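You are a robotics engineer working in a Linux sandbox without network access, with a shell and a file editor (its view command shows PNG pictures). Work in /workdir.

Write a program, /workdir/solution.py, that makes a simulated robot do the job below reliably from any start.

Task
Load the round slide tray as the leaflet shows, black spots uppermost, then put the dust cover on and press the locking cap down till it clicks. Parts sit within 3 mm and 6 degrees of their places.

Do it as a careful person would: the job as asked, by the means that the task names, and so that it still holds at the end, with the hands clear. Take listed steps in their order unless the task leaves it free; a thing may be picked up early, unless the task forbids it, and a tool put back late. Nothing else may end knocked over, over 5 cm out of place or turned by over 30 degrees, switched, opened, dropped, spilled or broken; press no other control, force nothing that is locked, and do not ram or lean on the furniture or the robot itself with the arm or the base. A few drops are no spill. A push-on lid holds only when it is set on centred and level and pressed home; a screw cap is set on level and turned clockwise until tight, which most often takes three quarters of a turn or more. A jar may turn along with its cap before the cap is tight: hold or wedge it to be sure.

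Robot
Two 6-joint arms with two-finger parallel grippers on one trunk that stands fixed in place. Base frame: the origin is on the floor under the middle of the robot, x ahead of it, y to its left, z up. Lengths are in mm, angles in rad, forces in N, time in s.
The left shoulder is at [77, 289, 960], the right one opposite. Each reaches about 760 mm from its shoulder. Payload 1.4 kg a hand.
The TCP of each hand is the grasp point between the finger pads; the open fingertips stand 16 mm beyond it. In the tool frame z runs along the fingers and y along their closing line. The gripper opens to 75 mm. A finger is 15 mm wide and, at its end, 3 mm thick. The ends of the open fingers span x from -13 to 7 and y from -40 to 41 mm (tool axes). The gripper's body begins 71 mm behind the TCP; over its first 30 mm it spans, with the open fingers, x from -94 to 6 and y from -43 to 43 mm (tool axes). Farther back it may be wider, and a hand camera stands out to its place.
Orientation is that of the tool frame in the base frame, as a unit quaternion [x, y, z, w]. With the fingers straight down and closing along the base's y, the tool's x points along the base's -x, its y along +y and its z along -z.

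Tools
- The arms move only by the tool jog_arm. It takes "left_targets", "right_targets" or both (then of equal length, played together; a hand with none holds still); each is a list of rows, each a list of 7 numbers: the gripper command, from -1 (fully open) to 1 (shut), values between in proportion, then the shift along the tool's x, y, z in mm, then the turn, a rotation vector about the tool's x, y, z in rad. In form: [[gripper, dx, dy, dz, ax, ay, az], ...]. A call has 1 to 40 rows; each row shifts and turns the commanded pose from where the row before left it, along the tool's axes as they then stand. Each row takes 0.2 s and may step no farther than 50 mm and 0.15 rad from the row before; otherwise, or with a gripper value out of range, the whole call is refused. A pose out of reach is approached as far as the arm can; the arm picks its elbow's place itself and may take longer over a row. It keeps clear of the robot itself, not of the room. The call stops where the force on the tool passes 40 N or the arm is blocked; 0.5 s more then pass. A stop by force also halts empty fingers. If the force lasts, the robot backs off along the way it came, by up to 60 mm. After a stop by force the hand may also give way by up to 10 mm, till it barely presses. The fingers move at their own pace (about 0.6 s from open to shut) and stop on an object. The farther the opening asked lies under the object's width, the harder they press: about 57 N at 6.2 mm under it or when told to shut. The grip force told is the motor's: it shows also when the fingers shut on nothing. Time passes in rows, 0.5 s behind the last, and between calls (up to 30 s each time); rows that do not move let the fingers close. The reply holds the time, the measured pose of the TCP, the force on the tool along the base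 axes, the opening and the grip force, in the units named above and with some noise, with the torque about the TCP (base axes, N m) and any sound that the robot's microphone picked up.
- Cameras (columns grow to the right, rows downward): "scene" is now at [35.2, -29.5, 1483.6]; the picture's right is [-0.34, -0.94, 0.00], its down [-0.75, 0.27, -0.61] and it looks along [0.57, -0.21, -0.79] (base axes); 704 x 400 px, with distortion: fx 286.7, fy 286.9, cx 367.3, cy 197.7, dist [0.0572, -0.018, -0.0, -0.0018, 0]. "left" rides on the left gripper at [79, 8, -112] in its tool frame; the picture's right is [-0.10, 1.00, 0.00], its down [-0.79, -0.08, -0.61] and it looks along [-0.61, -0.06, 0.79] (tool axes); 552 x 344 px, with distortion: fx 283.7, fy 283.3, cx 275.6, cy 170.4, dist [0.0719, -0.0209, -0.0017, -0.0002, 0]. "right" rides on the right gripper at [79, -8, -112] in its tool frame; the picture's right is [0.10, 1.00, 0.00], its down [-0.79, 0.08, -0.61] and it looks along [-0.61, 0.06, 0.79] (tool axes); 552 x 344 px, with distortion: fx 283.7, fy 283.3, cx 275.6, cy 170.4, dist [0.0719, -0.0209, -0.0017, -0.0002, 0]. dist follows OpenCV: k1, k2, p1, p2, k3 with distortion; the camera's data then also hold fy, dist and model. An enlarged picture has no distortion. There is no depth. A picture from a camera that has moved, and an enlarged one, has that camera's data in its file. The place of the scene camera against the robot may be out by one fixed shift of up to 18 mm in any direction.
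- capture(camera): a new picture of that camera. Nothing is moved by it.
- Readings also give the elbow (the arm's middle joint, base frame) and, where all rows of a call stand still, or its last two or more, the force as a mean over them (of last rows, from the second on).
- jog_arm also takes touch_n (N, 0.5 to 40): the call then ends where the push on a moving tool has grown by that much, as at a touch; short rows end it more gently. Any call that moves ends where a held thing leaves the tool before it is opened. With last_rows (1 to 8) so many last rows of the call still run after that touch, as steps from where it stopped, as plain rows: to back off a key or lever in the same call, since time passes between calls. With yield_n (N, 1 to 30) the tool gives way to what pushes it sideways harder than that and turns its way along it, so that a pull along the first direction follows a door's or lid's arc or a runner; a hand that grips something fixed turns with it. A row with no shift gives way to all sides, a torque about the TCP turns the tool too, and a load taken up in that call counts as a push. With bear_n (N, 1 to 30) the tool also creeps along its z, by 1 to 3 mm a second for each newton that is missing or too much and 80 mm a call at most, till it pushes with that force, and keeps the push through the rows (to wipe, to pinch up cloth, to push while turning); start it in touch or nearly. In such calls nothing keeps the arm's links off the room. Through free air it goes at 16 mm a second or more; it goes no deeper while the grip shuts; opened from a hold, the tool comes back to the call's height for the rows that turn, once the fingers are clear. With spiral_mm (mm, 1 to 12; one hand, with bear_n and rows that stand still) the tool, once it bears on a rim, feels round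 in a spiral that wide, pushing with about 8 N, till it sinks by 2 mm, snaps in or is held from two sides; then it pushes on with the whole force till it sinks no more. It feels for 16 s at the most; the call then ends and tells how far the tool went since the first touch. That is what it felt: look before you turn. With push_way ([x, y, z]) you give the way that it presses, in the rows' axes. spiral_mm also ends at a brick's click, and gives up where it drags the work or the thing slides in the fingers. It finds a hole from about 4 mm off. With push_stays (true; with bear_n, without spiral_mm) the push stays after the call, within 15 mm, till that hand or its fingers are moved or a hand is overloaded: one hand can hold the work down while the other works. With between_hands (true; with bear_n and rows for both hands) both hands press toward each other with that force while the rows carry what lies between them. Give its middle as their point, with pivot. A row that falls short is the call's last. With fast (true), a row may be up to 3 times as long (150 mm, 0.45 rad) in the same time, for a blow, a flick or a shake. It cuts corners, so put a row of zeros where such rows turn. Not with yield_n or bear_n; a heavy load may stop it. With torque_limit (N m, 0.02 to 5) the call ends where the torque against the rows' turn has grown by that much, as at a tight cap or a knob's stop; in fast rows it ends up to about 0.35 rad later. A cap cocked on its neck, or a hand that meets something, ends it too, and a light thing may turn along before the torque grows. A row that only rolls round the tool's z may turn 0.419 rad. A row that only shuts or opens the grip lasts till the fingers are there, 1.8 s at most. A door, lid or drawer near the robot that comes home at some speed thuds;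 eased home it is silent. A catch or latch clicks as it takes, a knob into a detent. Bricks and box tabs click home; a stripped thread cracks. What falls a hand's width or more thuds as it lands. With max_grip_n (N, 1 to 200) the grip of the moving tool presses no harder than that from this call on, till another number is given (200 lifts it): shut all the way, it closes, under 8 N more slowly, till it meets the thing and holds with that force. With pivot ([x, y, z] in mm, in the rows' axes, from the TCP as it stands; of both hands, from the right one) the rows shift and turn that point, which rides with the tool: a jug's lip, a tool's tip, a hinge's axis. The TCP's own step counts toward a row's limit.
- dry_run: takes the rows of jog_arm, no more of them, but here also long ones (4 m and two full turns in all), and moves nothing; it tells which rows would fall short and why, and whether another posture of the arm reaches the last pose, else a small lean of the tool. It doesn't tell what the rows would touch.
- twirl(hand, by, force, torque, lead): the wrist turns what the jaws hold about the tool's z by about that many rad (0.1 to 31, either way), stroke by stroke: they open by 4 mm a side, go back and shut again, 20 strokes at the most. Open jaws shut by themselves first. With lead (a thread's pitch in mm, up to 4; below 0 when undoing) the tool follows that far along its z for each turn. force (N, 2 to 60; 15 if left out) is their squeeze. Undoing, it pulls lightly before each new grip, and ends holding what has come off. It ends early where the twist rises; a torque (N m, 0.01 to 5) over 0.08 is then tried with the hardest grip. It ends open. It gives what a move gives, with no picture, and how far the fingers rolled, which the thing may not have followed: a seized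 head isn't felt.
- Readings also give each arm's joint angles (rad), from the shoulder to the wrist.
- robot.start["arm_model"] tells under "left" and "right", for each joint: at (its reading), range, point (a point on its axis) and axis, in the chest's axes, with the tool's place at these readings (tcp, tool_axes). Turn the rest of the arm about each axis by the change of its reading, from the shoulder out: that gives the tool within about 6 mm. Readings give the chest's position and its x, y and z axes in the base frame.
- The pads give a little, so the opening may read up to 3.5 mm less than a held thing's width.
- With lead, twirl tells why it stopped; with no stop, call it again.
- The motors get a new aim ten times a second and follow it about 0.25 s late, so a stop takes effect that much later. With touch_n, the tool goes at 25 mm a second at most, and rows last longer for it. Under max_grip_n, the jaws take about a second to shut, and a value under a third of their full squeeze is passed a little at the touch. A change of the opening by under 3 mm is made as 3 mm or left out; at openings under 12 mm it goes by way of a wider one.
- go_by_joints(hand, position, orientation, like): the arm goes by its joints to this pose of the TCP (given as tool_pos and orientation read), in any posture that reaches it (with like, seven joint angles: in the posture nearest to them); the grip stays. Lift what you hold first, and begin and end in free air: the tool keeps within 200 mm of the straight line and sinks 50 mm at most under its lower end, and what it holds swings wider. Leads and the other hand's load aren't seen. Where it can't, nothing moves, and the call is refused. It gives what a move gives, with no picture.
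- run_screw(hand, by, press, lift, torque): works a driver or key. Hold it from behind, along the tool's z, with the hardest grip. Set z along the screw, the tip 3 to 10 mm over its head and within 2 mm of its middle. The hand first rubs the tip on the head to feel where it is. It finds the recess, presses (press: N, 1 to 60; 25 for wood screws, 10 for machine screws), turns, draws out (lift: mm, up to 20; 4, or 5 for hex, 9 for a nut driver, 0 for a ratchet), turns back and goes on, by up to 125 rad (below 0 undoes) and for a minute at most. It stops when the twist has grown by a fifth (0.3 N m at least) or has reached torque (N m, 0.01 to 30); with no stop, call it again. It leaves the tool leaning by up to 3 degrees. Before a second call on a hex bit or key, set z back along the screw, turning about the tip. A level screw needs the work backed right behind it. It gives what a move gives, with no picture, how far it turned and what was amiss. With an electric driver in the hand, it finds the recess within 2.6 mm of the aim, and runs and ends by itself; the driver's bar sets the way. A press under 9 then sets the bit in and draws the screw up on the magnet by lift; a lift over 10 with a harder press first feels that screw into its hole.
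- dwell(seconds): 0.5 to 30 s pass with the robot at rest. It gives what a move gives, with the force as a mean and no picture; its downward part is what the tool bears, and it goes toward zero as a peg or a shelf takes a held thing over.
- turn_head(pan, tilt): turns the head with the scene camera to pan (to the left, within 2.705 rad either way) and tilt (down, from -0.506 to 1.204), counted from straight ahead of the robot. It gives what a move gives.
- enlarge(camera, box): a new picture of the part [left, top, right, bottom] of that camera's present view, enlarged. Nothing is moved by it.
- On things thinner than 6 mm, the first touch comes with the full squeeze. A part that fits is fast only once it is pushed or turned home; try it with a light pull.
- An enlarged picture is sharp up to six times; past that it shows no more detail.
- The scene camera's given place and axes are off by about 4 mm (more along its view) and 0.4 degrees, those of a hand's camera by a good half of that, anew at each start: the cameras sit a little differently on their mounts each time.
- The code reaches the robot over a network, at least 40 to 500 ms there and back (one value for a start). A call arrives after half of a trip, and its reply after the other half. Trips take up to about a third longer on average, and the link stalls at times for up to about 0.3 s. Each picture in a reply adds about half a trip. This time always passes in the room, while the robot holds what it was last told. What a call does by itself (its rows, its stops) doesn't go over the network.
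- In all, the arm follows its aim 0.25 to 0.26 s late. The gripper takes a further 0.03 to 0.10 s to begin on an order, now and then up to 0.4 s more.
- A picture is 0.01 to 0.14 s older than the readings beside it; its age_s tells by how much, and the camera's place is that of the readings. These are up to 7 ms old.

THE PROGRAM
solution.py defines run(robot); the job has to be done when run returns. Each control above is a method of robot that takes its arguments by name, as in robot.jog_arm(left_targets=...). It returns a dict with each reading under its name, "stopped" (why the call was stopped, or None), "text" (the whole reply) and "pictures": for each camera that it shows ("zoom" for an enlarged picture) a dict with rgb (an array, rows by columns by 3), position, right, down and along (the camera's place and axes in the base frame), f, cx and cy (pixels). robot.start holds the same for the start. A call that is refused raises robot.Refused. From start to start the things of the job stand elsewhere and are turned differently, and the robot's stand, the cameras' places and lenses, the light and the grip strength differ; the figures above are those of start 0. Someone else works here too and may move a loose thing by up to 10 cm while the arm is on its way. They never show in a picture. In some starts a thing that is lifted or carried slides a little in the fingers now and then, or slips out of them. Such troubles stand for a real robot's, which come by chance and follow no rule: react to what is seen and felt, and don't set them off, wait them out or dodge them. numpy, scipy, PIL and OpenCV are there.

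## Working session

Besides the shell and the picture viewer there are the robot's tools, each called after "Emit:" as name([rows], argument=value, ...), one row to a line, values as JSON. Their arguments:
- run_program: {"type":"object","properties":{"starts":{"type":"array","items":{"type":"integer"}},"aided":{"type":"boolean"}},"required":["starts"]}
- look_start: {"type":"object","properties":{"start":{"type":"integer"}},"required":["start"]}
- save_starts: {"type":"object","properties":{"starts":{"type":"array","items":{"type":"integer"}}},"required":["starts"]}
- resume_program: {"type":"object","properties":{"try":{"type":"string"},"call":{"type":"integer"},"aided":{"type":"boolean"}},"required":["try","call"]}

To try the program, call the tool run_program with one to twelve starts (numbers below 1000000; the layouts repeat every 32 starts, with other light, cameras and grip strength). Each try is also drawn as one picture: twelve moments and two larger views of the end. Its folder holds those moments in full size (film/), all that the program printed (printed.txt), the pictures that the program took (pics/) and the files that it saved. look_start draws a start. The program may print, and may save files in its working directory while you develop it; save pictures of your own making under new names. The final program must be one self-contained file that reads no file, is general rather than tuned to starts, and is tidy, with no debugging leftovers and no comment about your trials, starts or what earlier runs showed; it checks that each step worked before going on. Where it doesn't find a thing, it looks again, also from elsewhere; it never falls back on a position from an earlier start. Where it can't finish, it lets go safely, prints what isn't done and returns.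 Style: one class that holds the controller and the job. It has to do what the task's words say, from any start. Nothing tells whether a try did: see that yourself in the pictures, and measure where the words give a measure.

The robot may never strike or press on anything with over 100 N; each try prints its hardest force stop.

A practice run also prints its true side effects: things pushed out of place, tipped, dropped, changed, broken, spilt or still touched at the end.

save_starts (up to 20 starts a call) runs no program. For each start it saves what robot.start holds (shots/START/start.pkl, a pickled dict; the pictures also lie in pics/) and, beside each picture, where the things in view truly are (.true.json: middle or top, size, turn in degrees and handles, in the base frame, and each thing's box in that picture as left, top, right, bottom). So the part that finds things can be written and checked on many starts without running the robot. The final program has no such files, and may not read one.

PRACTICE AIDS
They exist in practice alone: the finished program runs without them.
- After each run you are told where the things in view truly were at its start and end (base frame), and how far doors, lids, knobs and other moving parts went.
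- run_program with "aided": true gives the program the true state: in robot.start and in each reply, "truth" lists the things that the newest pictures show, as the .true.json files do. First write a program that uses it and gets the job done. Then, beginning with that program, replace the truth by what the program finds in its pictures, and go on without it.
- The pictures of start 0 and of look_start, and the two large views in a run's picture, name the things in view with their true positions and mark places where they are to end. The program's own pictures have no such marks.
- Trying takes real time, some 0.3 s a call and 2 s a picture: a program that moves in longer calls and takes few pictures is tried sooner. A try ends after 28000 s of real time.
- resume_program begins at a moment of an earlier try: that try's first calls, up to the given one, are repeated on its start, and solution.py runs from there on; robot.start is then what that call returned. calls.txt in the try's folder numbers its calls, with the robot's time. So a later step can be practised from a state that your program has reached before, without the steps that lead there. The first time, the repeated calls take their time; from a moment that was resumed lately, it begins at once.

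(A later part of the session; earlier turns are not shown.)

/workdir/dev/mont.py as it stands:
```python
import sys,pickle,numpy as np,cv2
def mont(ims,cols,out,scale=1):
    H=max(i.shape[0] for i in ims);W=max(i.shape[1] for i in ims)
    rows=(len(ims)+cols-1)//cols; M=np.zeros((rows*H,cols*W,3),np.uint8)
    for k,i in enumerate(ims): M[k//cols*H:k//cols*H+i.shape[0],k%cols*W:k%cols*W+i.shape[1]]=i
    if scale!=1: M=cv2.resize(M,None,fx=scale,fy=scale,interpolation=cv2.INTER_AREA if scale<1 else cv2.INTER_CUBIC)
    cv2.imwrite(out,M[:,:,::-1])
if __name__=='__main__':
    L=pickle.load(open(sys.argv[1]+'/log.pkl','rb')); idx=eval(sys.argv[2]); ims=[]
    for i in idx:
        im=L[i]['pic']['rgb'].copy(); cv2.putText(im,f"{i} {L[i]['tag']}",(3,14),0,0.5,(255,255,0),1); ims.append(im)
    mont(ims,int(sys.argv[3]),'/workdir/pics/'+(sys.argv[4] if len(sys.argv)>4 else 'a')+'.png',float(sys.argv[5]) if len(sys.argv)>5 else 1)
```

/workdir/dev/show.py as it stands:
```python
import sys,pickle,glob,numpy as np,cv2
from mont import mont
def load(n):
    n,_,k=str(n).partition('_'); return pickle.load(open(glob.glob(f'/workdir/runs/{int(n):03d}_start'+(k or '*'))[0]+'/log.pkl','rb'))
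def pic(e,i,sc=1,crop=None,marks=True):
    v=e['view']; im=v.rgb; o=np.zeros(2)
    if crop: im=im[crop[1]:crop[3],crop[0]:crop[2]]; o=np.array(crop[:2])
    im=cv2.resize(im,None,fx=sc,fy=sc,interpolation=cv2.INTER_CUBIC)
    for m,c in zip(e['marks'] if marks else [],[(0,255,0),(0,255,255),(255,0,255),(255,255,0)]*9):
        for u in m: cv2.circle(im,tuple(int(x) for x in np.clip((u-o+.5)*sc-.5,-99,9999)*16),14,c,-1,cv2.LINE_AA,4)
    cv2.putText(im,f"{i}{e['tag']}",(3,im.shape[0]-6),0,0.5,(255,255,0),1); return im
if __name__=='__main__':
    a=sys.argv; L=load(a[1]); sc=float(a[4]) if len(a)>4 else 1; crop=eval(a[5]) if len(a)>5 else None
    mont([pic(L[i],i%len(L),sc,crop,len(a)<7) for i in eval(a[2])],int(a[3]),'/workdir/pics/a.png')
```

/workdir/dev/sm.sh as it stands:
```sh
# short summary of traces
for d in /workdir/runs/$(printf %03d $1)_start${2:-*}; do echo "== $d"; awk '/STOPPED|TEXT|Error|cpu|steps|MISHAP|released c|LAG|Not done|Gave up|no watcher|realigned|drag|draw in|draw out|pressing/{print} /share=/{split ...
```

Emit:
run_program(starts=[8774,222833,814381,229135,177117,917987,177765,306529,332071,211758,568608,921887])

```text
start 8774: the program ran to its end; ended at 478 s after 318 calls; force stops 0; side effects: none; picture: runs/083_start8774/film.png
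truly, at the start (base frame, mm): round slide tray middle [620.0, -76.0, 784.0], turned -60.0 degrees; blue slide middle [453.0, 91.0, 771.0], turned -50.0 degrees; yellow slide middle [383.0, 174.0, 771.0], turned -50.0 degrees; red slide middle [499.0, 36.0, 771.0], turned -50.0 degrees; white slide middle [336.0, 229.0, 771.0], turned -50.0 degrees; green slide middle [406.0, 146.0, 771.0], turned -50.0 degrees; orange slide middle [476.0, 64.0, 771.0], turned -50.0 degrees; purple slide middle [360.0, 201.0, 771.0], turned -50.0 degrees; pink slide middle [429.0, 119.0, 771.0], turned -50.0 degrees; dust cover middle [795.0, -302.0, 757.0], turned 2.0 degrees; locking cap middle [538.0, -207.0, 750.0], turned -89.0 degrees; slide sorter middle [418.0, 133.0, 751.0], turned -50.0 degrees; slide leaflet middle [555.0, 335.0, 873.0], turned -42.0 degrees
truly, at the end (base frame, mm): round slide tray middle [652.0, -117.0, 784.0], turned 63.0 degrees; blue slide middle [703.0, -142.0, 771.0], turned 63.0 degrees; yellow slide middle [684.0, -164.0, 771.0], turned 33.0 degrees; red slide middle [656.0, -173.0, 771.0], turned 3.0 degrees; white slide middle [627.0, -168.0, 771.0], turned -26.0 degrees; green slide middle [605.0, -148.0, 771.0], turned -57.0 degrees; orange slide middle [596.0, -120.0, 771.0], turned -87.0 degrees; purple slide middle [601.0, -91.0, 771.0], turned -117.0 degrees; pink slide middle [431.0, 118.0, 771.0], turned -49.0 degrees; dust cover middle [795.0, -302.0, 757.0], turned 2.0 degrees; locking cap middle [538.0, -207.0, 750.0], turned -89.0 degrees; slide sorter middle [419.0, 131.0, 751.0], turned -49.0 degrees; slide leaflet middle [555.0, 335.0, 873.0], turned -42.0 degrees; type leaflet middle [927.0, -27.0, 873.0], turned 135.0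 degrees

start 222833: the program ran to its end; ended at 629 s after 380 calls; force stops 0; side effects: none; picture: runs/083_start222833/film.png
truly, at the start (base frame, mm): round slide tray middle [509.0, -75.0, 784.0], turned -175.0 degrees; blue slide middle [457.0, 223.0, 771.0], turned -98.0 degrees; yellow slide middle [472.0, 330.0, 771.0], turned -98.0 degrees; red slide middle [447.0, 152.0, 771.0], turned -98.0 degrees; white slide middle [482.0, 402.0, 771.0], turned -98.0 degrees; green slide middle [467.0, 295.0, 771.0], turned -98.0 degrees; orange slide middle [452.0, 188.0, 771.0], turned -98.0 degrees; purple slide middle [477.0, 366.0, 771.0], turned -98.0 degrees; pink slide middle [462.0, 259.0, 771.0], turned -98.0 degrees; dust cover middle [460.0, -364.0, 757.0], turned -131.0 degrees; locking cap middle [334.0, -23.0, 750.0], turned 84.0 degrees; black divider middle [394.0, 680.0, 756.0], turned -90.0 degrees; front cover middle [485.0, 680.0, 756.0], turned -90.0 degrees; slide sorter middle [464.0, 277.0, 751.0], turned -98.0 degrees; ribbed board middle [485.0, 765.0, 747.0], turned -90.0 degrees; yellow ticket pad middle [398.0, 850.0, 758.0], turned -90.0 degrees
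truly, at the end (base frame, mm): round slide tray middle [504.0, -77.0, 784.0], turned 98.0 degrees; blue slide middle [560.0, -70.0, 771.0], turned 98.0 degrees; yellow slide middle [557.0, -99.0, 771.0], turned 68.0 degrees; red slide middle [539.0, -122.0, 771.0], turned 38.0 degrees; white slide middle [512.0, -134.0, 771.0], turned 8.0 degrees; green slide middle [483.0, -130.0, 771.0], turned -22.0 degrees; orange slide middle [459.0, -112.0, 771.0], turned -52.0 degrees; purple slide middle [448.0, -85.0, 771.0], turned -82.0 degrees; pink slide middle [451.0, -56.0, 771.0], turned -112.0 degrees; dust cover middle [504.0, -77.0, 799.0], turned -95.0 degrees; locking cap middle [504.0, -77.0, 827.0], turned 65.0 degrees; black divider middle [394.0, 680.0, 756.0], turned -90.0 degrees

start 814381: the program ran to its end; ended at 620 s after 388 calls; force stops 0; side effects: none; picture: runs/083_start814381/film.png
truly, at the start (base frame, mm): round slide tray middle [378.0, -191.0, 784.0], turned 61.0 degrees; blue slide middle [537.0, 69.0, 771.0], turned -75.0 degrees; yellow slide middle [508.0, 173.0, 771.0], turned -75.0 degrees; red slide middle [556.0, 0.0, 771.0], turned -75.0 degrees; white slide middle [489.0, 243.0, 771.0], turned -75.0 degrees; green slide middle [518.0, 139.0, 771.0], turned -75.0 degrees; orange slide middle [547.0, 34.0, 771.0], turned -75.0 degrees; purple slide middle [499.0, 208.0, 771.0], turned -75.0 degrees; pink slide middle [527.0, 104.0, 771.0], turned -75.0 degrees; dust cover middle [478.0, -460.0, 757.0], turned -100.0 degrees; locking cap middle [564.0, -172.0, 750.0], turned 158.0 degrees; black divider middle [395.0, 580.0, 756.0], turned -90.0 degrees; front cover middle [485.0, 580.0, 756.0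], turned -90.0 degrees; slide sorter middle [523.0, 121.0, 751.0], turned -75.0 degrees; ribbed board middle [485.0, 665.0, 747.0], turned -90.0 degrees; yellow ticket pad middle [398.0, 750.0, 758.0], turned -90.0 degrees
truly, at the end (base frame, mm): round slide tray middle [373.0, -191.0, 784.0], turned 52.0 degrees; blue slide middle [417.0, -226.0, 771.0], turned 52.0 degrees; yellow slide middle [394.0, -244.0, 771.0], turned 22.0 degrees; red slide middle [365.0, -248.0, 771.0], turned -8.0 degrees; white slide middle [338.0, -236.0, 771.0], turned -38.0 degrees; green slide middle [320.0, -213.0, 771.0], turned -68.0 degrees; orange slide middle [316.0, -184.0, 771.0], turned -98.0 degrees; purple slide middle [328.0, -157.0, 771.0], turned -128.0 degrees; pink slide middle [351.0, -139.0, 771.0], turned -158.0 degrees; dust cover middle [373.0, -192.0, 799.0], turned -60.0 degrees; locking cap middle [373.0, -191.0, 827.0], turned 162.0 degrees; black divider middle [395.0, 580.0, 756.0], turned -90.0 degrees; front cover middle [485.0, 580.0, 756.0], turned -90.0 degrees

start 229135: the program ran to its end; ended at 608 s after 366 calls; force stops 0; side effects: none; picture: runs/083_start229135/film.png
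truly, at the start (base frame, mm): round slide tray middle [430.0, -194.0, 784.0], turned -112.0 degrees; blue slide middle [519.0, 61.0, 771.0], turned -153.0 degrees; yellow slide middle [615.0, 111.0, 771.0], turned -153.0 degrees; red slide middle [455.0, 28.0, 771.0], turned -153.0 degrees; white slide middle [678.0, 144.0, 771.0], turned -153.0 degrees; green slide middle [583.0, 95.0, 771.0], turned -153.0 degrees; orange slide middle [487.0, 45.0, 771.0], turned -153.0 degrees; purple slide middle [646.0, 128.0, 771.0], turned -153.0 degrees; pink slide middle [551.0, 78.0, 771.0], turned -153.0 degrees; dust cover middle [184.0, -435.0, 757.0], turned -61.0 degrees; locking cap middle [249.0, -286.0, 750.0], turned 90.0 degrees; slide sorter middle [567.0, 86.0, 751.0], turned -153.0 degrees; type leaflet middle [468.0, -503.0, 873.0], turned 45.0 degrees
truly, at the end (base frame, mm): round slide tray middle [426.0, -197.0, 784.0], turned 66.0 degrees; blue slide middle [477.0, -220.0, 771.0], turned 66.0 degrees; yellow slide middle [459.0, -243.0, 771.0], turned 36.0 degrees; red slide middle [431.0, -253.0, 771.0], turned 6.0 degrees; white slide middle [402.0, -249.0, 771.0], turned -24.0 degrees; green slide middle [379.0, -231.0, 771.0], turned -54.0 degrees; orange slide middle [369.0, -203.0, 771.0], turned -84.0 degrees; purple slide middle [373.0, -174.0, 771.0], turned -114.0 degrees; pink slide middle [393.0, -150.0, 771.0], turned -144.0 degrees; dust cover middle [426.0, -197.0, 799.0], turned 3.0 degrees; locking cap middle [426.0, -197.0, 827.0], turned 42.0 degrees; type leaflet middle [468.0, -503.0, 873.0], turned 45.0 degrees

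start 177117: the program ran to its end; ended at 603 s after 386 calls; force stops 0; side effects: none; picture: runs/083_start177117/film.png
truly, at the start (base frame, mm): round slide tray middle [393.0, -172.0, 784.0], turned -172.0 degrees; blue slide middle [511.0, 75.0, 771.0], turned -67.0 degrees; yellow slide middle [468.0, 174.0, 771.0], turned -67.0 degrees; red slide middle [539.0, 8.0, 771.0], turned -67.0 degrees; white slide middle [440.0, 240.0, 771.0], turned -67.0 degrees; green slide middle [482.0, 141.0, 771.0], turned -67.0 degrees; orange slide middle [525.0, 42.0, 771.0], turned -67.0 degrees; purple slide middle [454.0, 207.0, 771.0], turned -67.0 degrees; pink slide middle [496.0, 108.0, 771.0], turned -67.0 degrees; dust cover middle [447.0, -464.0, 757.0], turned -79.0 degrees; locking cap middle [567.0, -211.0, 750.0], turned -47.0 degrees; black divider middle [395.0, 580.0, 756.0], turned -90.0 degrees; front cover middle [485.0, 580.0, 756.0], turned -90.0 degrees; ribbed board middle [485.0, 665.0, 747.0], turned -90.0 degrees; yellow ticket pad middle [398.0, 750.0, 758.0], turned -90.0 degrees; blue ticket pad middle [572.0, 580.0, 758.0], turned -90.0 degrees
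truly, at the end (base frame, mm): round slide tray middle [389.0, -171.0, 784.0], turned 64.0 degrees; blue slide middle [440.0, -195.0, 771.0], turned 64.0 degrees; yellow slide middle [421.0, -217.0, 771.0], turned 34.0 degrees; red slide middle [393.0, -228.0, 771.0], turned 4.0 degrees; white slide middle [364.0, -222.0, 771.0], turned -26.0 degrees; green slide middle [342.0, -203.0, 771.0], turned -56.0 degrees; orange slide middle [333.0, -175.0, 771.0], turned -86.0 degrees; purple slide middle [338.0, -145.0, 771.0], turned -116.0 degrees; pink slide middle [357.0, -124.0, 771.0], turned -146.0 degrees; dust cover middle [388.0, -171.0, 799.0], turned -35.0 degrees; locking cap middle [389.0, -171.0, 827.0], turned -36.0 degrees; black divider middle [395.0, 580.0, 756.0], turned -90.0 degrees; front cover middle [485.0, 580.0, 756.0], turned -90.0 degrees

start 917987: the program ran to its end; ended at 910 s after 476 calls; force stops 0; side effects: none; picture: runs/083_start917987/film.png
truly, at the start (base frame, mm): round slide tray middle [466.0, -107.0, 784.0], turned 4.0 degrees; blue slide middle [512.0, 143.0, 771.0], turned -89.0 degrees; yellow slide middle [510.0, 251.0, 771.0], turned -89.0 degrees; red slide middle [514.0, 71.0, 771.0], turned -89.0 degrees; white slide middle [508.0, 323.0, 771.0], turned -89.0 degrees; green slide middle [511.0, 215.0, 771.0], turned -89.0 degrees; orange slide middle [513.0, 107.0, 771.0], turned -89.0 degrees; purple slide middle [509.0, 287.0, 771.0], turned -89.0 degrees; pink slide middle [512.0, 179.0, 771.0], turned -89.0 degrees; dust cover middle [447.0, -388.0, 757.0], turned 17.0 degrees; locking cap middle [320.0, -184.0, 750.0], turned -154.0 degrees; black divider middle [395.0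, 630.0, 756.0], turned -90.0 degrees; front cover middle [485.0, 630.0, 756.0], turned -90.0 degrees; slide sorter middle [511.0, 197.0, 751.0], turned -89.0 degrees; ribbed board middle [485.0, 715.0, 747.0], turned -90.0 degrees; yellow ticket pad middle [398.0, 800.0, 758.0], turned -90.0 degrees
truly, at the end (base frame, mm): round slide tray middle [372.0, -79.0, 784.0], turned 47.0 degrees; blue slide middle [413.0, -118.0, 771.0], turned 47.0 degrees; yellow slide middle [389.0, -134.0, 771.0], turned 17.0 degrees; red slide middle [359.0, -135.0, 771.0], turned -13.0 degrees; white slide middle [334.0, -121.0, 771.0], turned -43.0 degrees; green slide middle [318.0, -96.0, 771.0], turned -73.0 degrees; purple slide middle [330.0, -41.0, 771.0], turned -133.0 degrees; pink slide middle [355.0, -25.0, 771.0], turned -163.0 degrees; dust cover middle [371.0, -79.0, 799.0], turned 66.0 degrees; locking cap middle [320.0, -184.0, 750.0], turned -154.0 degrees; black divider middle [395.0, 630.0, 756.0], turned -90.0 degrees; front cover middle [485.0, 630.0, 756.0], turned -90.0 degrees

start 177765: the program ran to its end; ended at 597 s after 392 calls; force stops 0; side effects: none; picture: runs/083_start177765/film.png
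truly, at the start (base frame, mm): round slide tray middle [493.0, -115.0, 784.0], turned -48.0 degrees; blue slide middle [516.0, 155.0, 771.0], turned -103.0 degrees; yellow slide middle [541.0, 260.0, 771.0], turned -103.0 degrees; red slide middle [499.0, 85.0, 771.0], turned -103.0 degrees; white slide middle [558.0, 330.0, 771.0], turned -103.0 degrees; green slide middle [533.0, 225.0, 771.0], turned -103.0 degrees; orange slide middle [508.0, 120.0, 771.0], turned -103.0 degrees; purple slide middle [550.0, 295.0, 771.0], turned -103.0 degrees; pink slide middle [525.0, 190.0, 771.0], turned -103.0 degrees; dust cover middle [495.0, -363.0, 757.0], turned 97.0 degrees; locking cap middle [633.0, -343.0, 750.0], turned -44.0 degrees; black divider middle [444.0, 630.0, 756.0], turned -90.0 degrees; front cover middle [535.0, 630.0, 756.0], turned -90.0 degrees; yellow ticket pad middle [448.0, 800.0, 758.0], turned -90.0 degrees; ribbed board middle [535.0, 715.0, 747.0], turned -90.0 degrees; slide sorter middle [529.0, 207.0, 751.0], turned -103.0 degrees
truly, at the end (base frame, mm): round slide tray middle [488.0, -116.0, 784.0], turned 36.0 degrees; blue slide middle [522.0, -162.0, 771.0], turned 36.0 degrees; yellow slide middle [494.0, -173.0, 771.0], turned 6.0 degrees; red slide middle [466.0, -168.0, 771.0], turned -24.0 degrees; white slide middle [443.0, -150.0, 771.0], turned -53.0 degrees; green slide middle [432.0, -122.0, 771.0], turned -84.0 degrees; orange slide middle [436.0, -93.0, 771.0], turned -114.0 degrees; purple slide middle [454.0, -70.0, 771.0], turned -144.0 degrees; pink slide middle [482.0, -60.0, 771.0], turned -174.0 degrees; dust cover middle [489.0, -116.0, 799.0], turned 128.0 degrees; locking cap middle [488.0, -116.0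, 827.0], turned -17.0 degrees; black divider middle [444.0, 630.0, 756.0], turned -90.0 degrees

start 306529: the program ran to its end; ended at 607 s after 390 calls; force stops 0; side effects: none; picture: runs/083_start306529/film.png
truly, at the start (base frame, mm): round slide tray middle [574.0, -101.0, 784.0], turned 41.0 degrees; blue slide middle [369.0, 0.0, 771.0], turned -66.0 degrees; yellow slide middle [325.0, 98.0, 771.0], turned -66.0 degrees; red slide middle [398.0, -66.0, 771.0], turned -66.0 degrees; white slide middle [296.0, 164.0, 771.0], turned -66.0 degrees; green slide middle [340.0, 66.0, 771.0], turned -66.0 degrees; orange slide middle [384.0, -33.0, 771.0], turned -66.0 degrees; purple slide middle [310.0, 131.0, 771.0], turned -66.0 degrees; pink slide middle [354.0, 33.0, 771.0], turned -66.0 degrees; dust cover middle [757.0, -277.0, 757.0], turned -42.0 degrees; locking cap middle [484.0, -193.0, 750.0], turned 30.0 degrees; slide sorter middle [347.0, 49.0, 751.0], turned -66.0 degrees; slide leaflet middle [534.0, 285.0, 873.0], turned -49.0 degrees
truly, at the end (base frame, mm): round slide tray middle [568.0, -86.0, 784.0], turned 131.0 degrees; blue slide middle [611.0, -49.0, 771.0], turned 131.0 degrees; yellow slide middle [624.0, -75.0, 771.0], turned 101.0 degrees; red slide middle [622.0, -105.0, 771.0], turned 70.0 degrees; white slide middle [605.0, -129.0, 771.0], turned 40.0 degrees; green slide middle [579.0, -143.0, 771.0], turned 11.0 degrees; orange slide middle [549.0, -141.0, 771.0], turned -19.0 degrees; purple slide middle [525.0, -123.0, 771.0], turned -49.0 degrees; pink slide middle [512.0, -97.0, 771.0], turned -79.0 degrees; dust cover middle [568.0, -86.0, 799.0], turned -20.0 degrees; locking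 cap middle [568.0, -86.0, 827.0], turned 38.0 degrees; blue ticket pad middle [136.0, 532.0, 758.0], turned -45.0 degrees; box leaflet middle [149.0, 750.0, 873.0], turned 135.0 degrees; ribbed board middle [14.0, 530.0, 747.0], turned -45.0 degrees; slide leaflet middle [534.0, 285.0, 873.0], turned -49.0 degrees

start 332071: the program ran to its end; ended at 593 s after 378 calls; force stops 0; side effects: none; picture: runs/083_start332071/film.png
truly, at the start (base frame, mm): round slide tray middle [483.0, -157.0, 784.0], turned -84.0 degrees; blue slide middle [490.0, 111.0, 771.0], turned -65.0 degrees; yellow slide middle [444.0, 208.0, 771.0], turned -65.0 degrees; red slide middle [520.0, 45.0, 771.0], turned -65.0 degrees; white slide middle [414.0, 274.0, 771.0], turned -65.0 degrees; green slide middle [459.0, 176.0, 771.0], turned -65.0 degrees; orange slide middle [505.0, 78.0, 771.0], turned -65.0 degrees; purple slide middle [429.0, 241.0, 771.0], turned -65.0 degrees; pink slide middle [475.0, 143.0, 771.0], turned -65.0 degrees; dust cover middle [459.0, -449.0, 757.0], turned 71.0 degrees; locking cap middle [304.0, -270.0, 750.0], turned 82.0 degrees; slide sorter middle [467.0, 160.0, 751.0], turned -65.0 degrees; black divider middle [395.0, 580.0, 756.0], turned -90.0 degrees
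truly, at the end (base frame, mm): round slide tray middle [478.0, -159.0, 784.0], turned 70.0 degrees; blue slide middle [531.0, -178.0, 771.0], turned 70.0 degrees; yellow slide middle [514.0, -202.0, 771.0], turned 40.0 degrees; red slide middle [487.0, -215.0, 771.0], turned 10.0 degrees; white slide middle [458.0, -212.0, 771.0], turned -20.0 degrees; green slide middle [434.0, -195.0, 771.0], turned -50.0 degrees; orange slide middle [422.0, -168.0, 771.0], turned -80.0 degrees; purple slide middle [424.0, -139.0, 771.0], turned -111.0 degrees; pink slide middle [441.0, -115.0, 771.0], turned -141.0 degrees; dust cover middle [478.0, -158.0, 799.0], turned 111.0 degrees; locking cap middle [478.0, -159.0, 827.0], turned 94.0 degrees; black divider middle [395.0, 580.0, 756.0], turned -90.0 degrees; front cover middle [485.0, 580.0, 756.0], turned -90.0 degrees

start 211758: the program ran to its end; ended at 782 s after 396 calls; force stops 0; side effects: none; picture: runs/083_start211758/film.png
truly, at the start (base frame, mm): round slide tray middle [471.0, -101.0, 784.0], turned 129.0 degrees; blue slide middle [475.0, 227.0, 771.0], turned -119.0 degrees; yellow slide middle [527.0, 322.0, 771.0], turned -119.0 degrees; red slide middle [440.0, 164.0, 771.0], turned -119.0 degrees; white slide middle [562.0, 385.0, 771.0], turned -119.0 degrees; green slide middle [509.0, 290.0, 771.0], turned -119.0 degrees; orange slide middle [457.0, 196.0, 771.0], turned -119.0 degrees; purple slide middle [544.0, 353.0, 771.0], turned -119.0 degrees; pink slide middle [492.0, 259.0, 771.0], turned -119.0 degrees; dust cover middle [484.0, -376.0, 757.0], turned 50.0 degrees; locking cap middle [316.0, -305.0, 750.0], turned 169.0 degrees; black divider middle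 [395.0, 680.0, 756.0], turned -90.0 degrees; front cover middle [485.0, 680.0, 756.0], turned -90.0 degrees; slide sorter middle [501.0, 275.0, 751.0], turned -119.0 degrees; ribbed board middle [485.0, 765.0, 747.0], turned -90.0 degrees
truly, at the end (base frame, mm): round slide tray middle [470.0, -103.0, 784.0], turned 45.0 degrees; blue slide middle [510.0, -143.0, 771.0], turned 45.0 degrees; yellow slide middle [485.0, -157.0, 771.0], turned 15.0 degrees; red slide middle [455.0, -158.0, 771.0], turned -15.0 degrees; white slide middle [430.0, -143.0, 771.0], turned -45.0 degrees; green slide middle [415.0, -118.0, 771.0], turned -75.0 degrees; orange slide middle [415.0, -89.0, 771.0], turned -105.0 degrees; purple slide middle [429.0, -63.0, 771.0], turned -135.0 degrees; pink slide middle [455.0, -48.0, 771.0], turned -165.0 degrees; dust cover middle [469.0, -103.0, 799.0], turned 91.0 degrees; locking cap middle [470.0, -103.0, 827.0], turned -165.0 degrees; black divider middle [395.0, 680.0, 756.0], turned -90.0 degrees

start 568608: the program ran to its end; ended at 615 s after 406 calls; force stops 0; side effects: none; picture: runs/083_start568608/film.png
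truly, at the start (base frame, mm): round slide tray middle [635.0, -96.0, 784.0], turned -56.0 degrees; blue slide middle [429.0, 7.0, 771.0], turned -60.0 degrees; yellow slide middle [375.0, 101.0, 771.0], turned -60.0 degrees; red slide middle [465.0, -55.0, 771.0], turned -60.0 degrees; white slide middle [339.0, 163.0, 771.0], turned -60.0 degrees; green slide middle [393.0, 69.0, 771.0], turned -60.0 degrees; orange slide middle [447.0, -24.0, 771.0], turned -60.0 degrees; purple slide middle [357.0, 132.0, 771.0], turned -60.0 degrees; pink slide middle [411.0, 38.0, 771.0], turned -60.0 degrees; dust cover middle [799.0, -282.0, 757.0], turned 28.0 degrees; locking cap middle [533.0, -191.0, 750.0], turned 95.0 degrees; blue ticket pad middle [206.0, 532.0, 758.0], turned -45.0 degrees; front cover middle [145.0, 470.0, 756.0], turned -45.0 degrees; ribbed board middle [85.0, 530.0, 747.0], turned -45.0 degrees; box leaflet middle [220.0, 750.0, 873.0], turned 135.0 degrees; green ticket pad middle [25.0, 590.0, 758.0], turned -45.0 degrees
truly, at the end (base frame, mm): round slide tray middle [634.0, -102.0, 784.0], turned 154.0 degrees; blue slide middle [660.0, -51.0, 771.0], turned 154.0 degrees; yellow slide middle [682.0, -71.0, 771.0], turned 124.0 degrees; red slide middle [692.0, -98.0, 771.0], turned 94.0 degrees; white slide middle [686.0, -128.0, 771.0], turned 64.0 degrees; green slide middle [666.0, -149.0, 771.0], turned 33.0 degrees; orange slide middle [638.0, -159.0, 771.0], turned 3.0 degrees; purple slide middle [609.0, -153.0, 771.0], turned -27.0 degrees; pink slide middle [587.0, -133.0, 771.0], turned -56.0 degrees; dust cover middle [635.0, -101.0, 799.0], turned 44.0 degrees; locking cap middle [634.0, -102.0, 827.0], turned 101.0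 degrees; blue ticket pad middle [206.0, 532.0, 758.0], turned -45.0 degrees; front cover middle [145.0, 470.0, 756.0], turned -45.0 degrees; ribbed board middle [85.0, 530.0, 747.0], turned -45.0 degrees; box leaflet middle [220.0, 750.0, 873.0], turned 135.0 degrees

start 921887: the program ran to its end; ended at 694 s after 399 calls; force stops 0; side effects: none; picture: runs/083_start921887/film.png
truly, at the start (base frame, mm): round slide tray middle [471.0, -73.0, 784.0], turned 92.0 degrees; blue slide middle [515.0, 191.0, 771.0], turned -89.0 degrees; yellow slide middle [514.0, 299.0, 771.0], turned -89.0 degrees; red slide middle [517.0, 119.0, 771.0], turned -89.0 degrees; white slide middle [512.0, 371.0, 771.0], turned -89.0 degrees; green slide middle [514.0, 263.0, 771.0], turned -89.0 degrees; orange slide middle [516.0, 155.0, 771.0], turned -89.0 degrees; purple slide middle [513.0, 335.0, 771.0], turned -89.0 degrees; pink slide middle [515.0, 227.0, 771.0], turned -89.0 degrees; dust cover middle [511.0, -318.0, 757.0], turned -95.0 degrees; locking cap middle [368.0, -292.0, 750.0], turned 166.0 degrees; black divider middle [394.0, 680.0, 756.0], turned -90.0 degrees; front cover middle [485.0, 680.0, 756.0], turned -90.0 degrees
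truly, at the end (base frame, mm): round slide tray middle [464.0, -76.0, 784.0], turned 107.0 degrees; blue slide middle [520.0, -59.0, 771.0], turned 107.0 degrees; yellow slide middle [520.0, -89.0, 771.0], turned 77.0 degrees; red slide middle [506.0, -115.0, 771.0], turned 47.0 degrees; white slide middle [481.0, -131.0, 771.0], turned 17.0 degrees; green slide middle [451.0, -131.0, 771.0], turned -13.0 degrees; orange slide middle [426.0, -117.0, 771.0], turned -43.0 degrees; purple slide middle [410.0, -92.0, 771.0], turned -73.0 degrees; pink slide middle [409.0, -63.0, 771.0], turned -103.0 degrees; dust cover middle [465.0, -76.0, 799.0], turned -64.0 degrees; locking cap middle [464.0, -76.0, 827.0], turned -166.0 degrees; black divider middle [394.0, 680.0, 756.0], turned -90.0 degrees
```

```bash
cd /workdir; for s in 8774 917987; do sh dev/sm.sh 83 $s | grep -v "released c\|^cpu\|realigned\|entered 13" | cut -c1-200 | head -60; done; tail -22 runs/083_start8774/trace.txt | cut -c1-200
```

```text
== /workdir/runs/083_start8774
#2 left tray n=41 share=0.16 [-1.5 -1.5  2.7] [-0.5  0.1  0.7]
[16] t=28.4 steps 7
[117] t=200.3 steps 11
   TEXT 270 left hand out of reach, approached as far as the arm can: row 7 (row 7: the arm would meet the other arm; short by 7.0 mm and 0.035 rad)
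[270] STOPPED None
[270] t=451.6 MISHAP the left arm fell short
   TEXT 275 right hand out of reach, approached as far as the arm can: row 1 (row 1: the arm would meet the other arm; short by 7.0 mm and 0.0 rad)
[275] STOPPED None
[275] t=454.5 MISHAP the right arm fell short
   TEXT 280 right hand out of reach, approached as far as the arm can: row 1 (row 1: the arm would meet the other arm; short by 6.0 mm and 0.0 rad)
[280] STOPPED None
[280] t=457.4 MISHAP the right arm fell short
   TEXT 285 right hand out of reach, approached as far as the arm can: row 1 (row 1: the arm would meet the other arm; short by 6.0 mm and 0.0 rad)
[285] STOPPED None
[285] t=460.1 MISHAP the right arm fell short
   TEXT 290 right hand out of reach, approached as far as the arm can: row 1 (row 1: the arm would meet the other arm; short by 7.0 mm and 0.0 rad)
[290] STOPPED None
[290] t=463.0 MISHAP the right arm fell short
   TEXT 295 right hand out of reach, approached as far as the arm can: row 1 (row 1: the arm would meet the other arm; short by 6.0 mm and 0.0 rad)
[295] STOPPED None
[295] t=465.9 MISHAP the right arm fell short
   TEXT 300 right hand out of reach, approached as far as the arm can: row 1 (row 1: the arm would meet the other arm; short by 7.0 mm and 0.0 rad)
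[300] STOPPED None
[300] t=468.7 MISHAP the right arm fell short
   TEXT 305 right hand out of reach, approached as far as the arm can: row 1 (row 1: the arm would meet the other arm; short by 6.0 mm and 0.0 rad)
[305] STOPPED None
[305] t=471.4 MISHAP the right arm fell short
[308] t=471.4 MISHAP GAVE UP too many mishaps
Gave up: too many mishaps.
   TEXT 313 right hand out of reach, approached as far as the arm can: row 1 (row 1: the arm would meet the other arm; short by 6.0 mm and 0.0 rad)
[313] STOPPED None
   TEXT 315 right hand out of reach, approached as far as the arm can: row 1 (row 1: the arm would meet the other arm; short by 7.0 mm and 0.0 rad)
[315] STOPPED None
Not done: loading the pink slide, putting the cover on, locking the cap.
== /workdir/runs/083_start917987
[14] t=27.1 steps 9
#105 left cap n=16 share=0.31 [-0.1 -1.6  0.2] [-0. -0. -0.]
[380] t=731.8 MISHAP the cap is not where it was
#111 left cap n=17 share=0.33 [ 0.1 -1.2  0.1] [-0. -0. -0.]
[392] t=754.6 MISHAP the cap is not where it was
#117 left cap n=16 share=0.31 [ 0.1 -1.7  0.2] [-0. -0. -0.]
[404] t=777.6 MISHAP the cap is not where it was
#123 left cap n=15 share=0.29 [ 0.3 -1.7  0.1] [-0. -0. -0.]
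[416] t=800.6 MISHAP the cap is not where it was
#129 left cap n=15 share=0.29 [ 0.1 -1.5  0.1] [-0. -0. -0.]
[428] t=823.7 MISHAP the cap is not where it was
#135 left cap n=16 share=0.31 [ 0.1 -1.3  0.1] [-0. -0. -0.]
[440] t=846.8 MISHAP the cap is not where it was
#141 left cap n=15 share=0.29 [ 0.3 -1.3  0.1] [-0. -0. -0.]
[452] t=870.0 MISHAP the cap is not where it was
#147 left cap n=15 share=0.29 [ 0.7 -0.9  0.1] [-0. -0. -0.]
[464] t=893.6 MISHAP the cap is not where it was
[467] t=893.6 MISHAP GAVE UP too many mishaps
Gave up: too many mishaps.
Not done: locking the cap.
[300] t=468.7 MISHAP the right arm fell short
[300] t=468.7 MARK mishap
Mishap: the right arm fell short.
   TEXT 305 right hand out of reach, approached as far as the arm can: row 1 (row 1: the arm would meet the other arm; short by 6.0 mm and 0.0 rad)
[305] STOPPED None
[305] t=471.4 MISHAP the right arm fell short
[305] t=471.4 MARK mishap
Mishap: the right arm fell short.
[308] t=471.4 MISHAP GAVE UP too many mishaps
[308] t=471.4 MARK mishap
Gave up: too many mishaps.
   TEXT 313 right hand out of reach, approached as far as the arm can: row 1 (row 1: the arm would meet the other arm; short by 6.0 mm and 0.0 rad)
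[313] STOPPED None
The left hand could not get clear: the right arm fell short.
   TEXT 315 right hand out of reach, approached as far as the arm can: row 1 (row 1: the arm would meet the other arm; short by 7.0 mm and 0.0 rad)
[315] STOPPED None
The right hand could not get clear: the right arm fell short.
Not done: loading the pink slide, putting the cover on, locking the cap.
left off [-0.7 -0.4 -0.1 -0.9 -2.3 -1. ] gain% [-0.1  0.3 -0.  -0.  -0.2 -0.3] foot [-1.1 -0.6  0.2] mount [ 0.8 -1.8 -1.9] [0.1 0.2 0.1]
right off [ 0.4 -0.1 -0.6 -0.6  2.1 -0.7] gain% [-0.1  0.2  0.5  0.1 -0.5 -0.2] foot [-6.  -3.9 -0.5] mount [ 0.4 -2.  -2.6] [-0.1  0.  -0.1]
scene [13.8  5.4  4.4] table [0.2]
cpu 25.414192673 clock 476.8 calls 318 pics 112
```

View /workdir/runs/083_start8774/film.png

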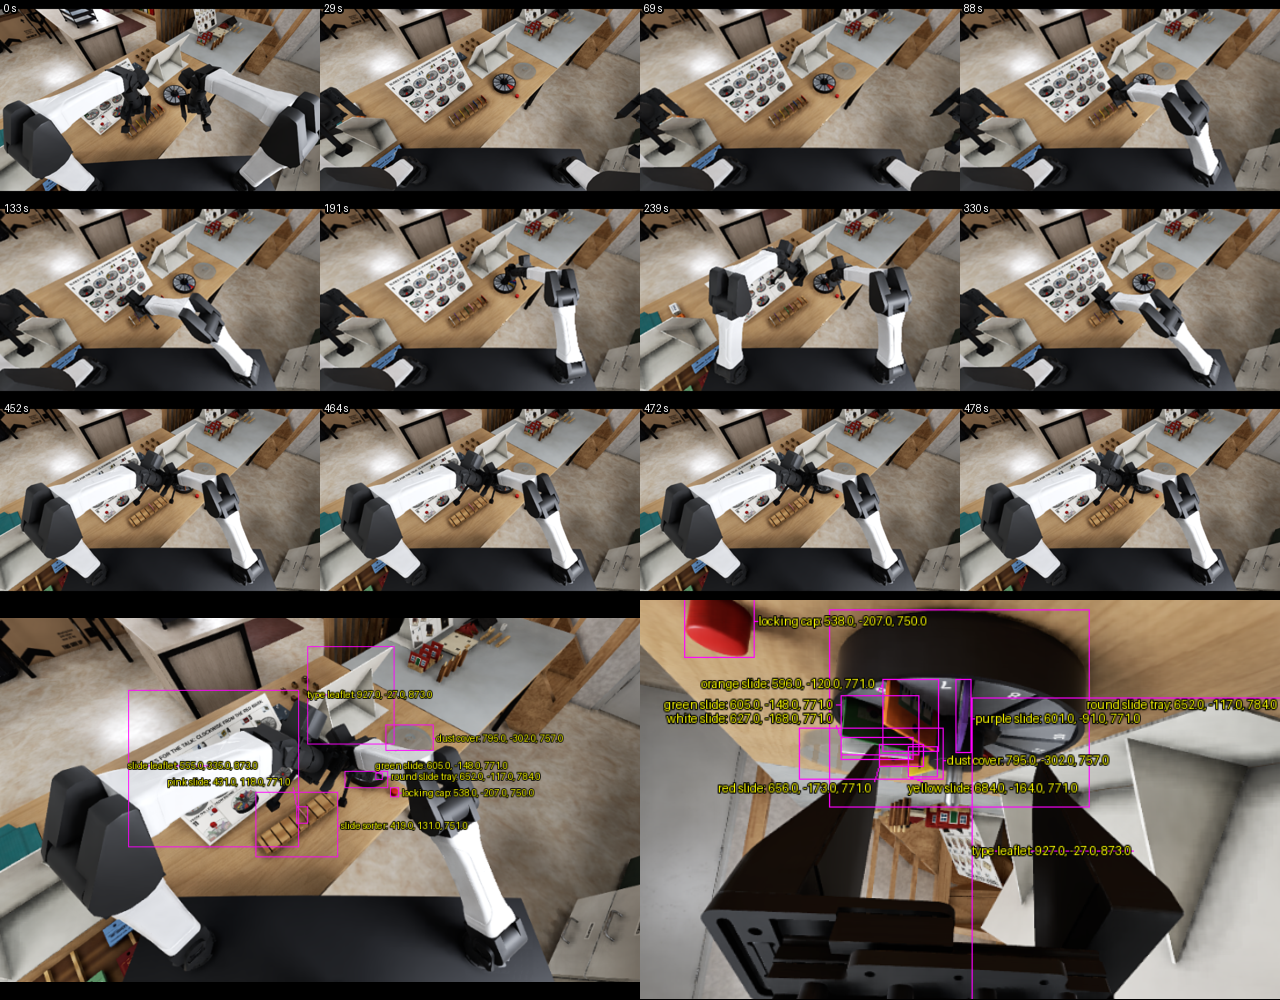

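View /workdir/runs/083_start917987/film.png

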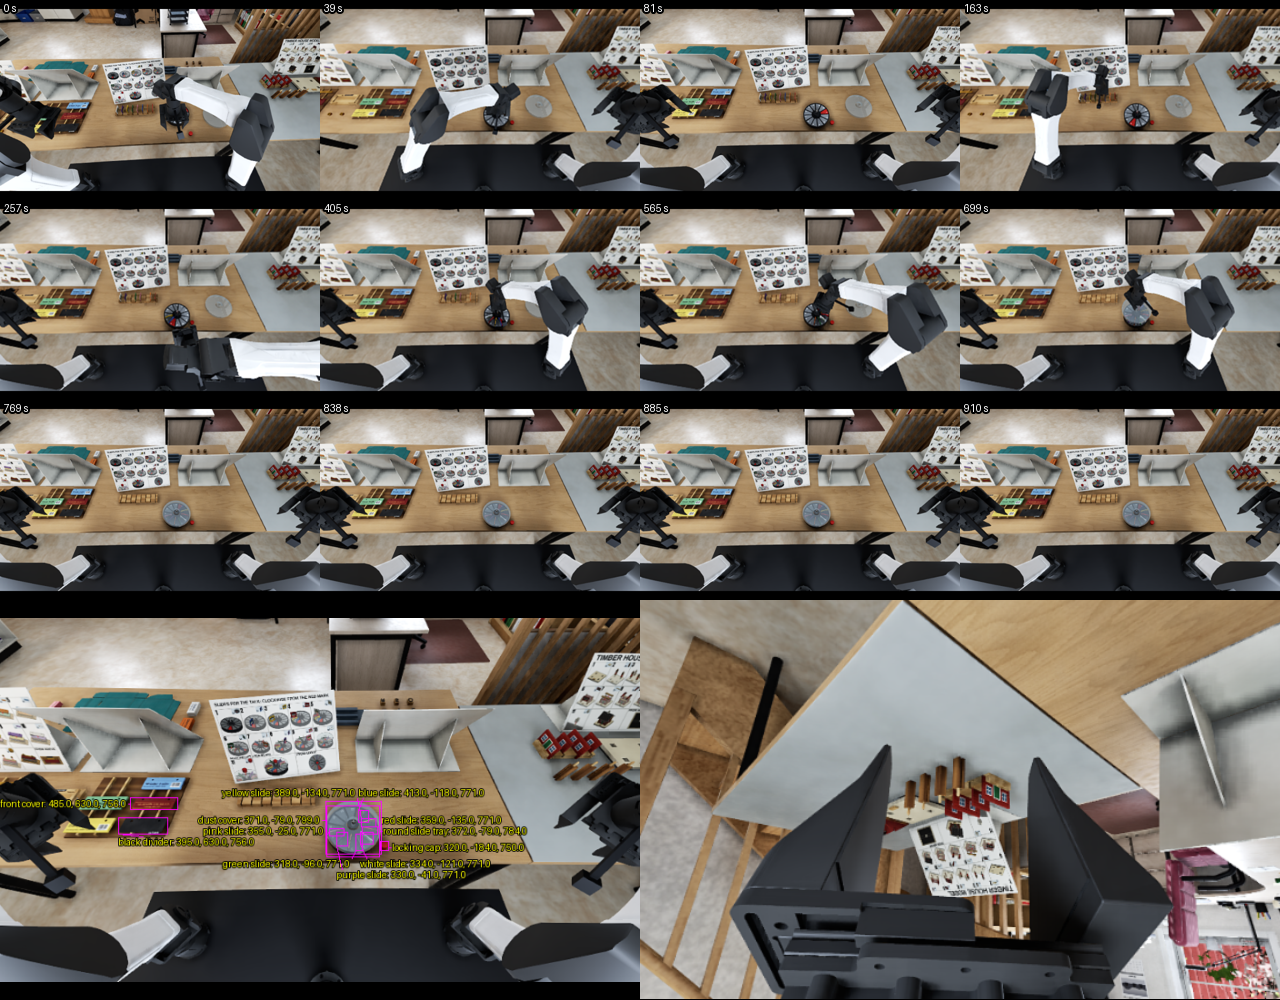

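```bash
cd /workdir; grep -n "" runs/083_start8774/trace.txt | sed -n '/\[25[5-9]\]/,/\[280\]/p' | cut -c1-210 | head -60; awk '$1>=258 && $1<=276' runs/083_start8774/calls.txt | tr '\n' ';'; echo; grep "plan\|turn" runs/083_start8774/trace.txt | cut -c1-100; ls runs/083_start8774 | tr '\n' ' '; echo; grep -n "" runs/083_start917987/trace.txt | sed -n '/MARK cap/,/\[392\]/p' | cut -c1-200 | head -30; cd dev; cat wrap.py | head -150
```

```text
258 437.6 s jog_arm;259 437.8 s enlarge;260 438.4 s capture;261 439.7 s jog_arm;262 440.8 s jog_arm;263 442.7 s jog_arm;264 444.0 s jog_arm;265 445.2 s jog_arm;266 445.4 s capture;267 446.7 s jog_arm;268 448.8 s jog_arm;269 449.0 s enlarge;270 451.6 s jog_arm;271 451.9 s capture;272 452.2 s capture;273 452.4 s capture;274 453.6 s jog_arm;275 454.5 s jog_arm;276 454.7 s capture;
[44] t=79.0 plan blue right 35.0 0.0 None
[69] t=118.2 plan yellow right 35.0 0.0 None
[97] t=164.9 plan red right 35.0 66.91 None
[97] t=164.9 turn right 66.91 55.0
[117] t=200.3 plan red right 35.0 0.0 None
[143] t=238.9 plan white right 40.0 0.0 None
[169] t=283.1 plan green right 35.0 78.95 None
[169] t=283.1 turn right 78.95 55.0
[189] t=318.5 plan green right 35.0 0.0 None
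[214] t=356.4 plan orange right 35.0 0.0 None
[243] t=403.2 plan purple right 45.0 0.0 None
calls.txt film film.png log.pkl pics printed.txt snap_143_slot3.pkl snap_169_slot4.pkl snap_214_slot5.pkl snap_243_slot6.pkl snap_270_mishap.pkl snap_275_mishap.pkl snap_280_mishap.pkl snap_285_mishap.pkl snap_290_mishap.pkl snap_295_mishap.pkl snap_300_mishap.pkl snap_305_mishap.pkl snap_308_mishap.pkl snap_44_slot0.pkl snap_69_slot1.pkl snap_7_mishap.pkl snap_97_slot2.pkl solution.py trace.txt 
351:[376] t=720.3 MARK cap
352:[376] t=720.3 plan cap left 20.0
353:#105 left cap n=16 share=0.31 [-0.1 -1.6  0.2] [-0. -0. -0.]
354:[380] t=731.8 MISHAP the cap is not where it was
355:[380] t=731.8 MARK mishap
356:Mishap: the cap is not where it was.
357:[385] t=737.7 find cap
358:#110 scene cap n=44 share=0.86 [-0.1  4.1  0.1] [-0.  0. -0.]
359:[389] t=745.3 MARK cap
360:[389] t=745.3 plan cap left 20.0
361:#111 left cap n=17 share=0.33 [ 0.1 -1.2  0.1] [-0. -0. -0.]
362:[392] t=754.6 MISHAP the cap is not where it was
367:[401] t=768.3 MARK cap
368:[401] t=768.3 plan cap left 20.0
369:#117 left cap n=16 share=0.31 [ 0.1 -1.7  0.2] [-0. -0. -0.]
370:[404] t=777.6 MISHAP the cap is not where it was
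371:[404] t=777.6 MARK mishap
372:Mishap: the cap is not where it was.
373:[409] t=783.7 find cap
374:#122 scene cap n=46 share=0.90 [-0.   4.   0.1] [ 0.  0. -0.]
375:[413] t=791.3 MARK cap
376:[413] t=791.3 plan cap left 20.0
377:#123 left cap n=15 share=0.29 [ 0.3 -1.7  0.1] [-0. -0. -0.]
378:[416] t=800.6 MISHAP the cap is not where it was
379:[416] t=800.6 MARK mishap
380:Mishap: the cap is not where it was.
381:[421] t=806.7 find cap
382:#128 scene cap n=45 share=0.88 [-0.   4.1  0.1] [ 0.  0. -0.]
383:[425] t=814.4 MARK cap
384:[425] t=814.4 plan cap left 20.0
import sys,pickle,time,copy,traceback; sys.path.insert(0,'/workdir/dev')
from sol import *
np.set_printoptions(precision=1,suppress=True,linewidth=190)
NAMES={'tray':'round slide tray','cover':'dust cover','cap':'locking cap','rack':'slide sorter',**{c:c+' slide' for c in ORDER}}
class Spy:
    def __init__(s,robot): s.r=robot; s.start=robot.start; s.Refused=robot.Refused; s.n=0; s.truth={}
    def __getattr__(s,name):
        f=getattr(s.r,name)
        def g(**k):
            out=f(**k); s.n+=1
            for t in out.get('truth') or []: s.truth[t['name']]=t
            for line in out['text'].split('\n'):
                if not line.startswith(('clock','left_','right_','chest','head pan','left joints','right joints')) and name not in('capture','enlarge') and line.strip(): print('   TEXT',s.n,line[:400])
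            return out
        return g
class Dev(SlideTrayJob):
    verbose=True
    def __init__(s,robot,snap=None):
        s.log=[]
        if snap: s.robot=Spy(robot); s.now=robot.start; s.restore(snap)
        else: super().__init__(Spy(robot))
    def picture(s,camera,box=None):
        v=super().picture(camera,box); v.n=len(s.log); w=copy.copy(v); w.smooth=None; w.layers={}; s.log.append(dict(view=w,tag=' '+camera[0],now={k:x for k,x in s.now.items() if k not in('text','pictures')},marks=[],
            places={t:s.place(t) for t in HANDS+tuple(s.carrier)},pose0=v.pose.copy(),loaded=list(s.loaded),racked=dict(s.racked),truth=copy.deepcopy(s.robot.truth),snap=s.snap())); return v
    def snap(s): return copy.deepcopy({k:v for k,v in s.__dict__.items() if k not in('log','robot','now','lens','jog')})
    def tag(s,t,**k): s.log[-1]['tag']+=t; s.log[-1].update(k)
    def trace(s,kind,*a):
        if kind=='fit':
            view,thing,fit,model=a; i=view.n; e=s.log[i]; e['view'].pose=view.pose
            e['tag']+=' '+thing; e['marks'].append(project(view,apply(fit.pose,model(apply(inverse(fit.pose),view.pose[:3,3]))[:,:3])))
            d=step_of(inverse(s.place(thing))@fit.pose)
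            print(f"#{i} {view.camera} {thing} n={fit.agree} share={fit.share:.2f}",d[:3],d[3:]/DEG)
        elif kind=='settle':
            if s.verbose: print('    settle',a[0],a[1],a[2]/DEG)
        elif kind=='lag':
            if a[0]>18: print('    LAG',round(a[0]))
        elif kind=='surprise':
            if a[1]>20: print('    surprise',a[0],round(a[1]))
        elif kind=='MISHAP':
            print(f"[{s.robot.n}] t={s.now['clock']} MISHAP",*a); s.mark('mishap')
            for c in ('left','right','scene'): s.picture(c)
        elif kind=='stopped':
            print(f'[{s.robot.n}] STOPPED',s.now['stopped'])
        else: print(f"[{s.robot.n}] t={s.now['clock']}",kind,*[np.round(x,2) if isinstance(x,(float,np.ndarray)) else x for x in a])
    def save(s):
        pickle.dump(s.log,open('log.pkl','wb'))
    def mark(s,name):
        pickle.dump(s.snap()|dict(lens=s.lens),open(f'snap_{s.robot.n}_{name}.pkl','wb')); s.trace('MARK',name)
    def restore(s,path):
        now=s.now; s.__dict__.update(pickle.load(open(path,'rb'))); s.take(now); s.robot.n=int(path.split('snap_')[1].split('_')[0])
    def load(s,slot):
        s.mark(f'slot{slot}'); return super().load(slot)
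    def fit_cover(s):
        s.mark('cover'); return super().fit_cover()
    def lock_cap(s):
        s.mark('cap'); return super().lock_cap()
    def cal(s):
        for h in HANDS:
            x=s.state[s.part[h]]; print(h,'off',x[OFFSETS]/DEG,'gain%',x[GAINS]*100,'foot',x[FOOT],'mount',x[MOUNT][:3],x[MOUNT][3:]/DEG)
        print('scene',s.state[s.part['scene']][:3],'table',s.state[s.part['table']])
def dev(robot,go,snap=None):
    out=sys.stdout; sys.stdout=open('trace.txt','w',buffering=1); j=Dev(robot,snap); t0=time.process_time()
    try:
        go(j)
    except Exception: traceback.print_exc(file=sys.stdout); print(traceback.format_exc()[-300:],file=out)
    finally:
        if j.now['clock']<1e9 and 'released cap' not in open('trace.txt').read():
            for c in ('left','right','scene'): j.picture(c)
        j.cal(); print('cpu',time.process_time()-t0,'clock',j.now['clock'],'calls',j.robot.n,'pics',len(j.log)); j.save(); sys.stdout=out
```

```bash
cd /workdir/dev; python3 show.py 83_917987 "[103,104,105,107,110,111]" 3
```

```text
(no output)
```

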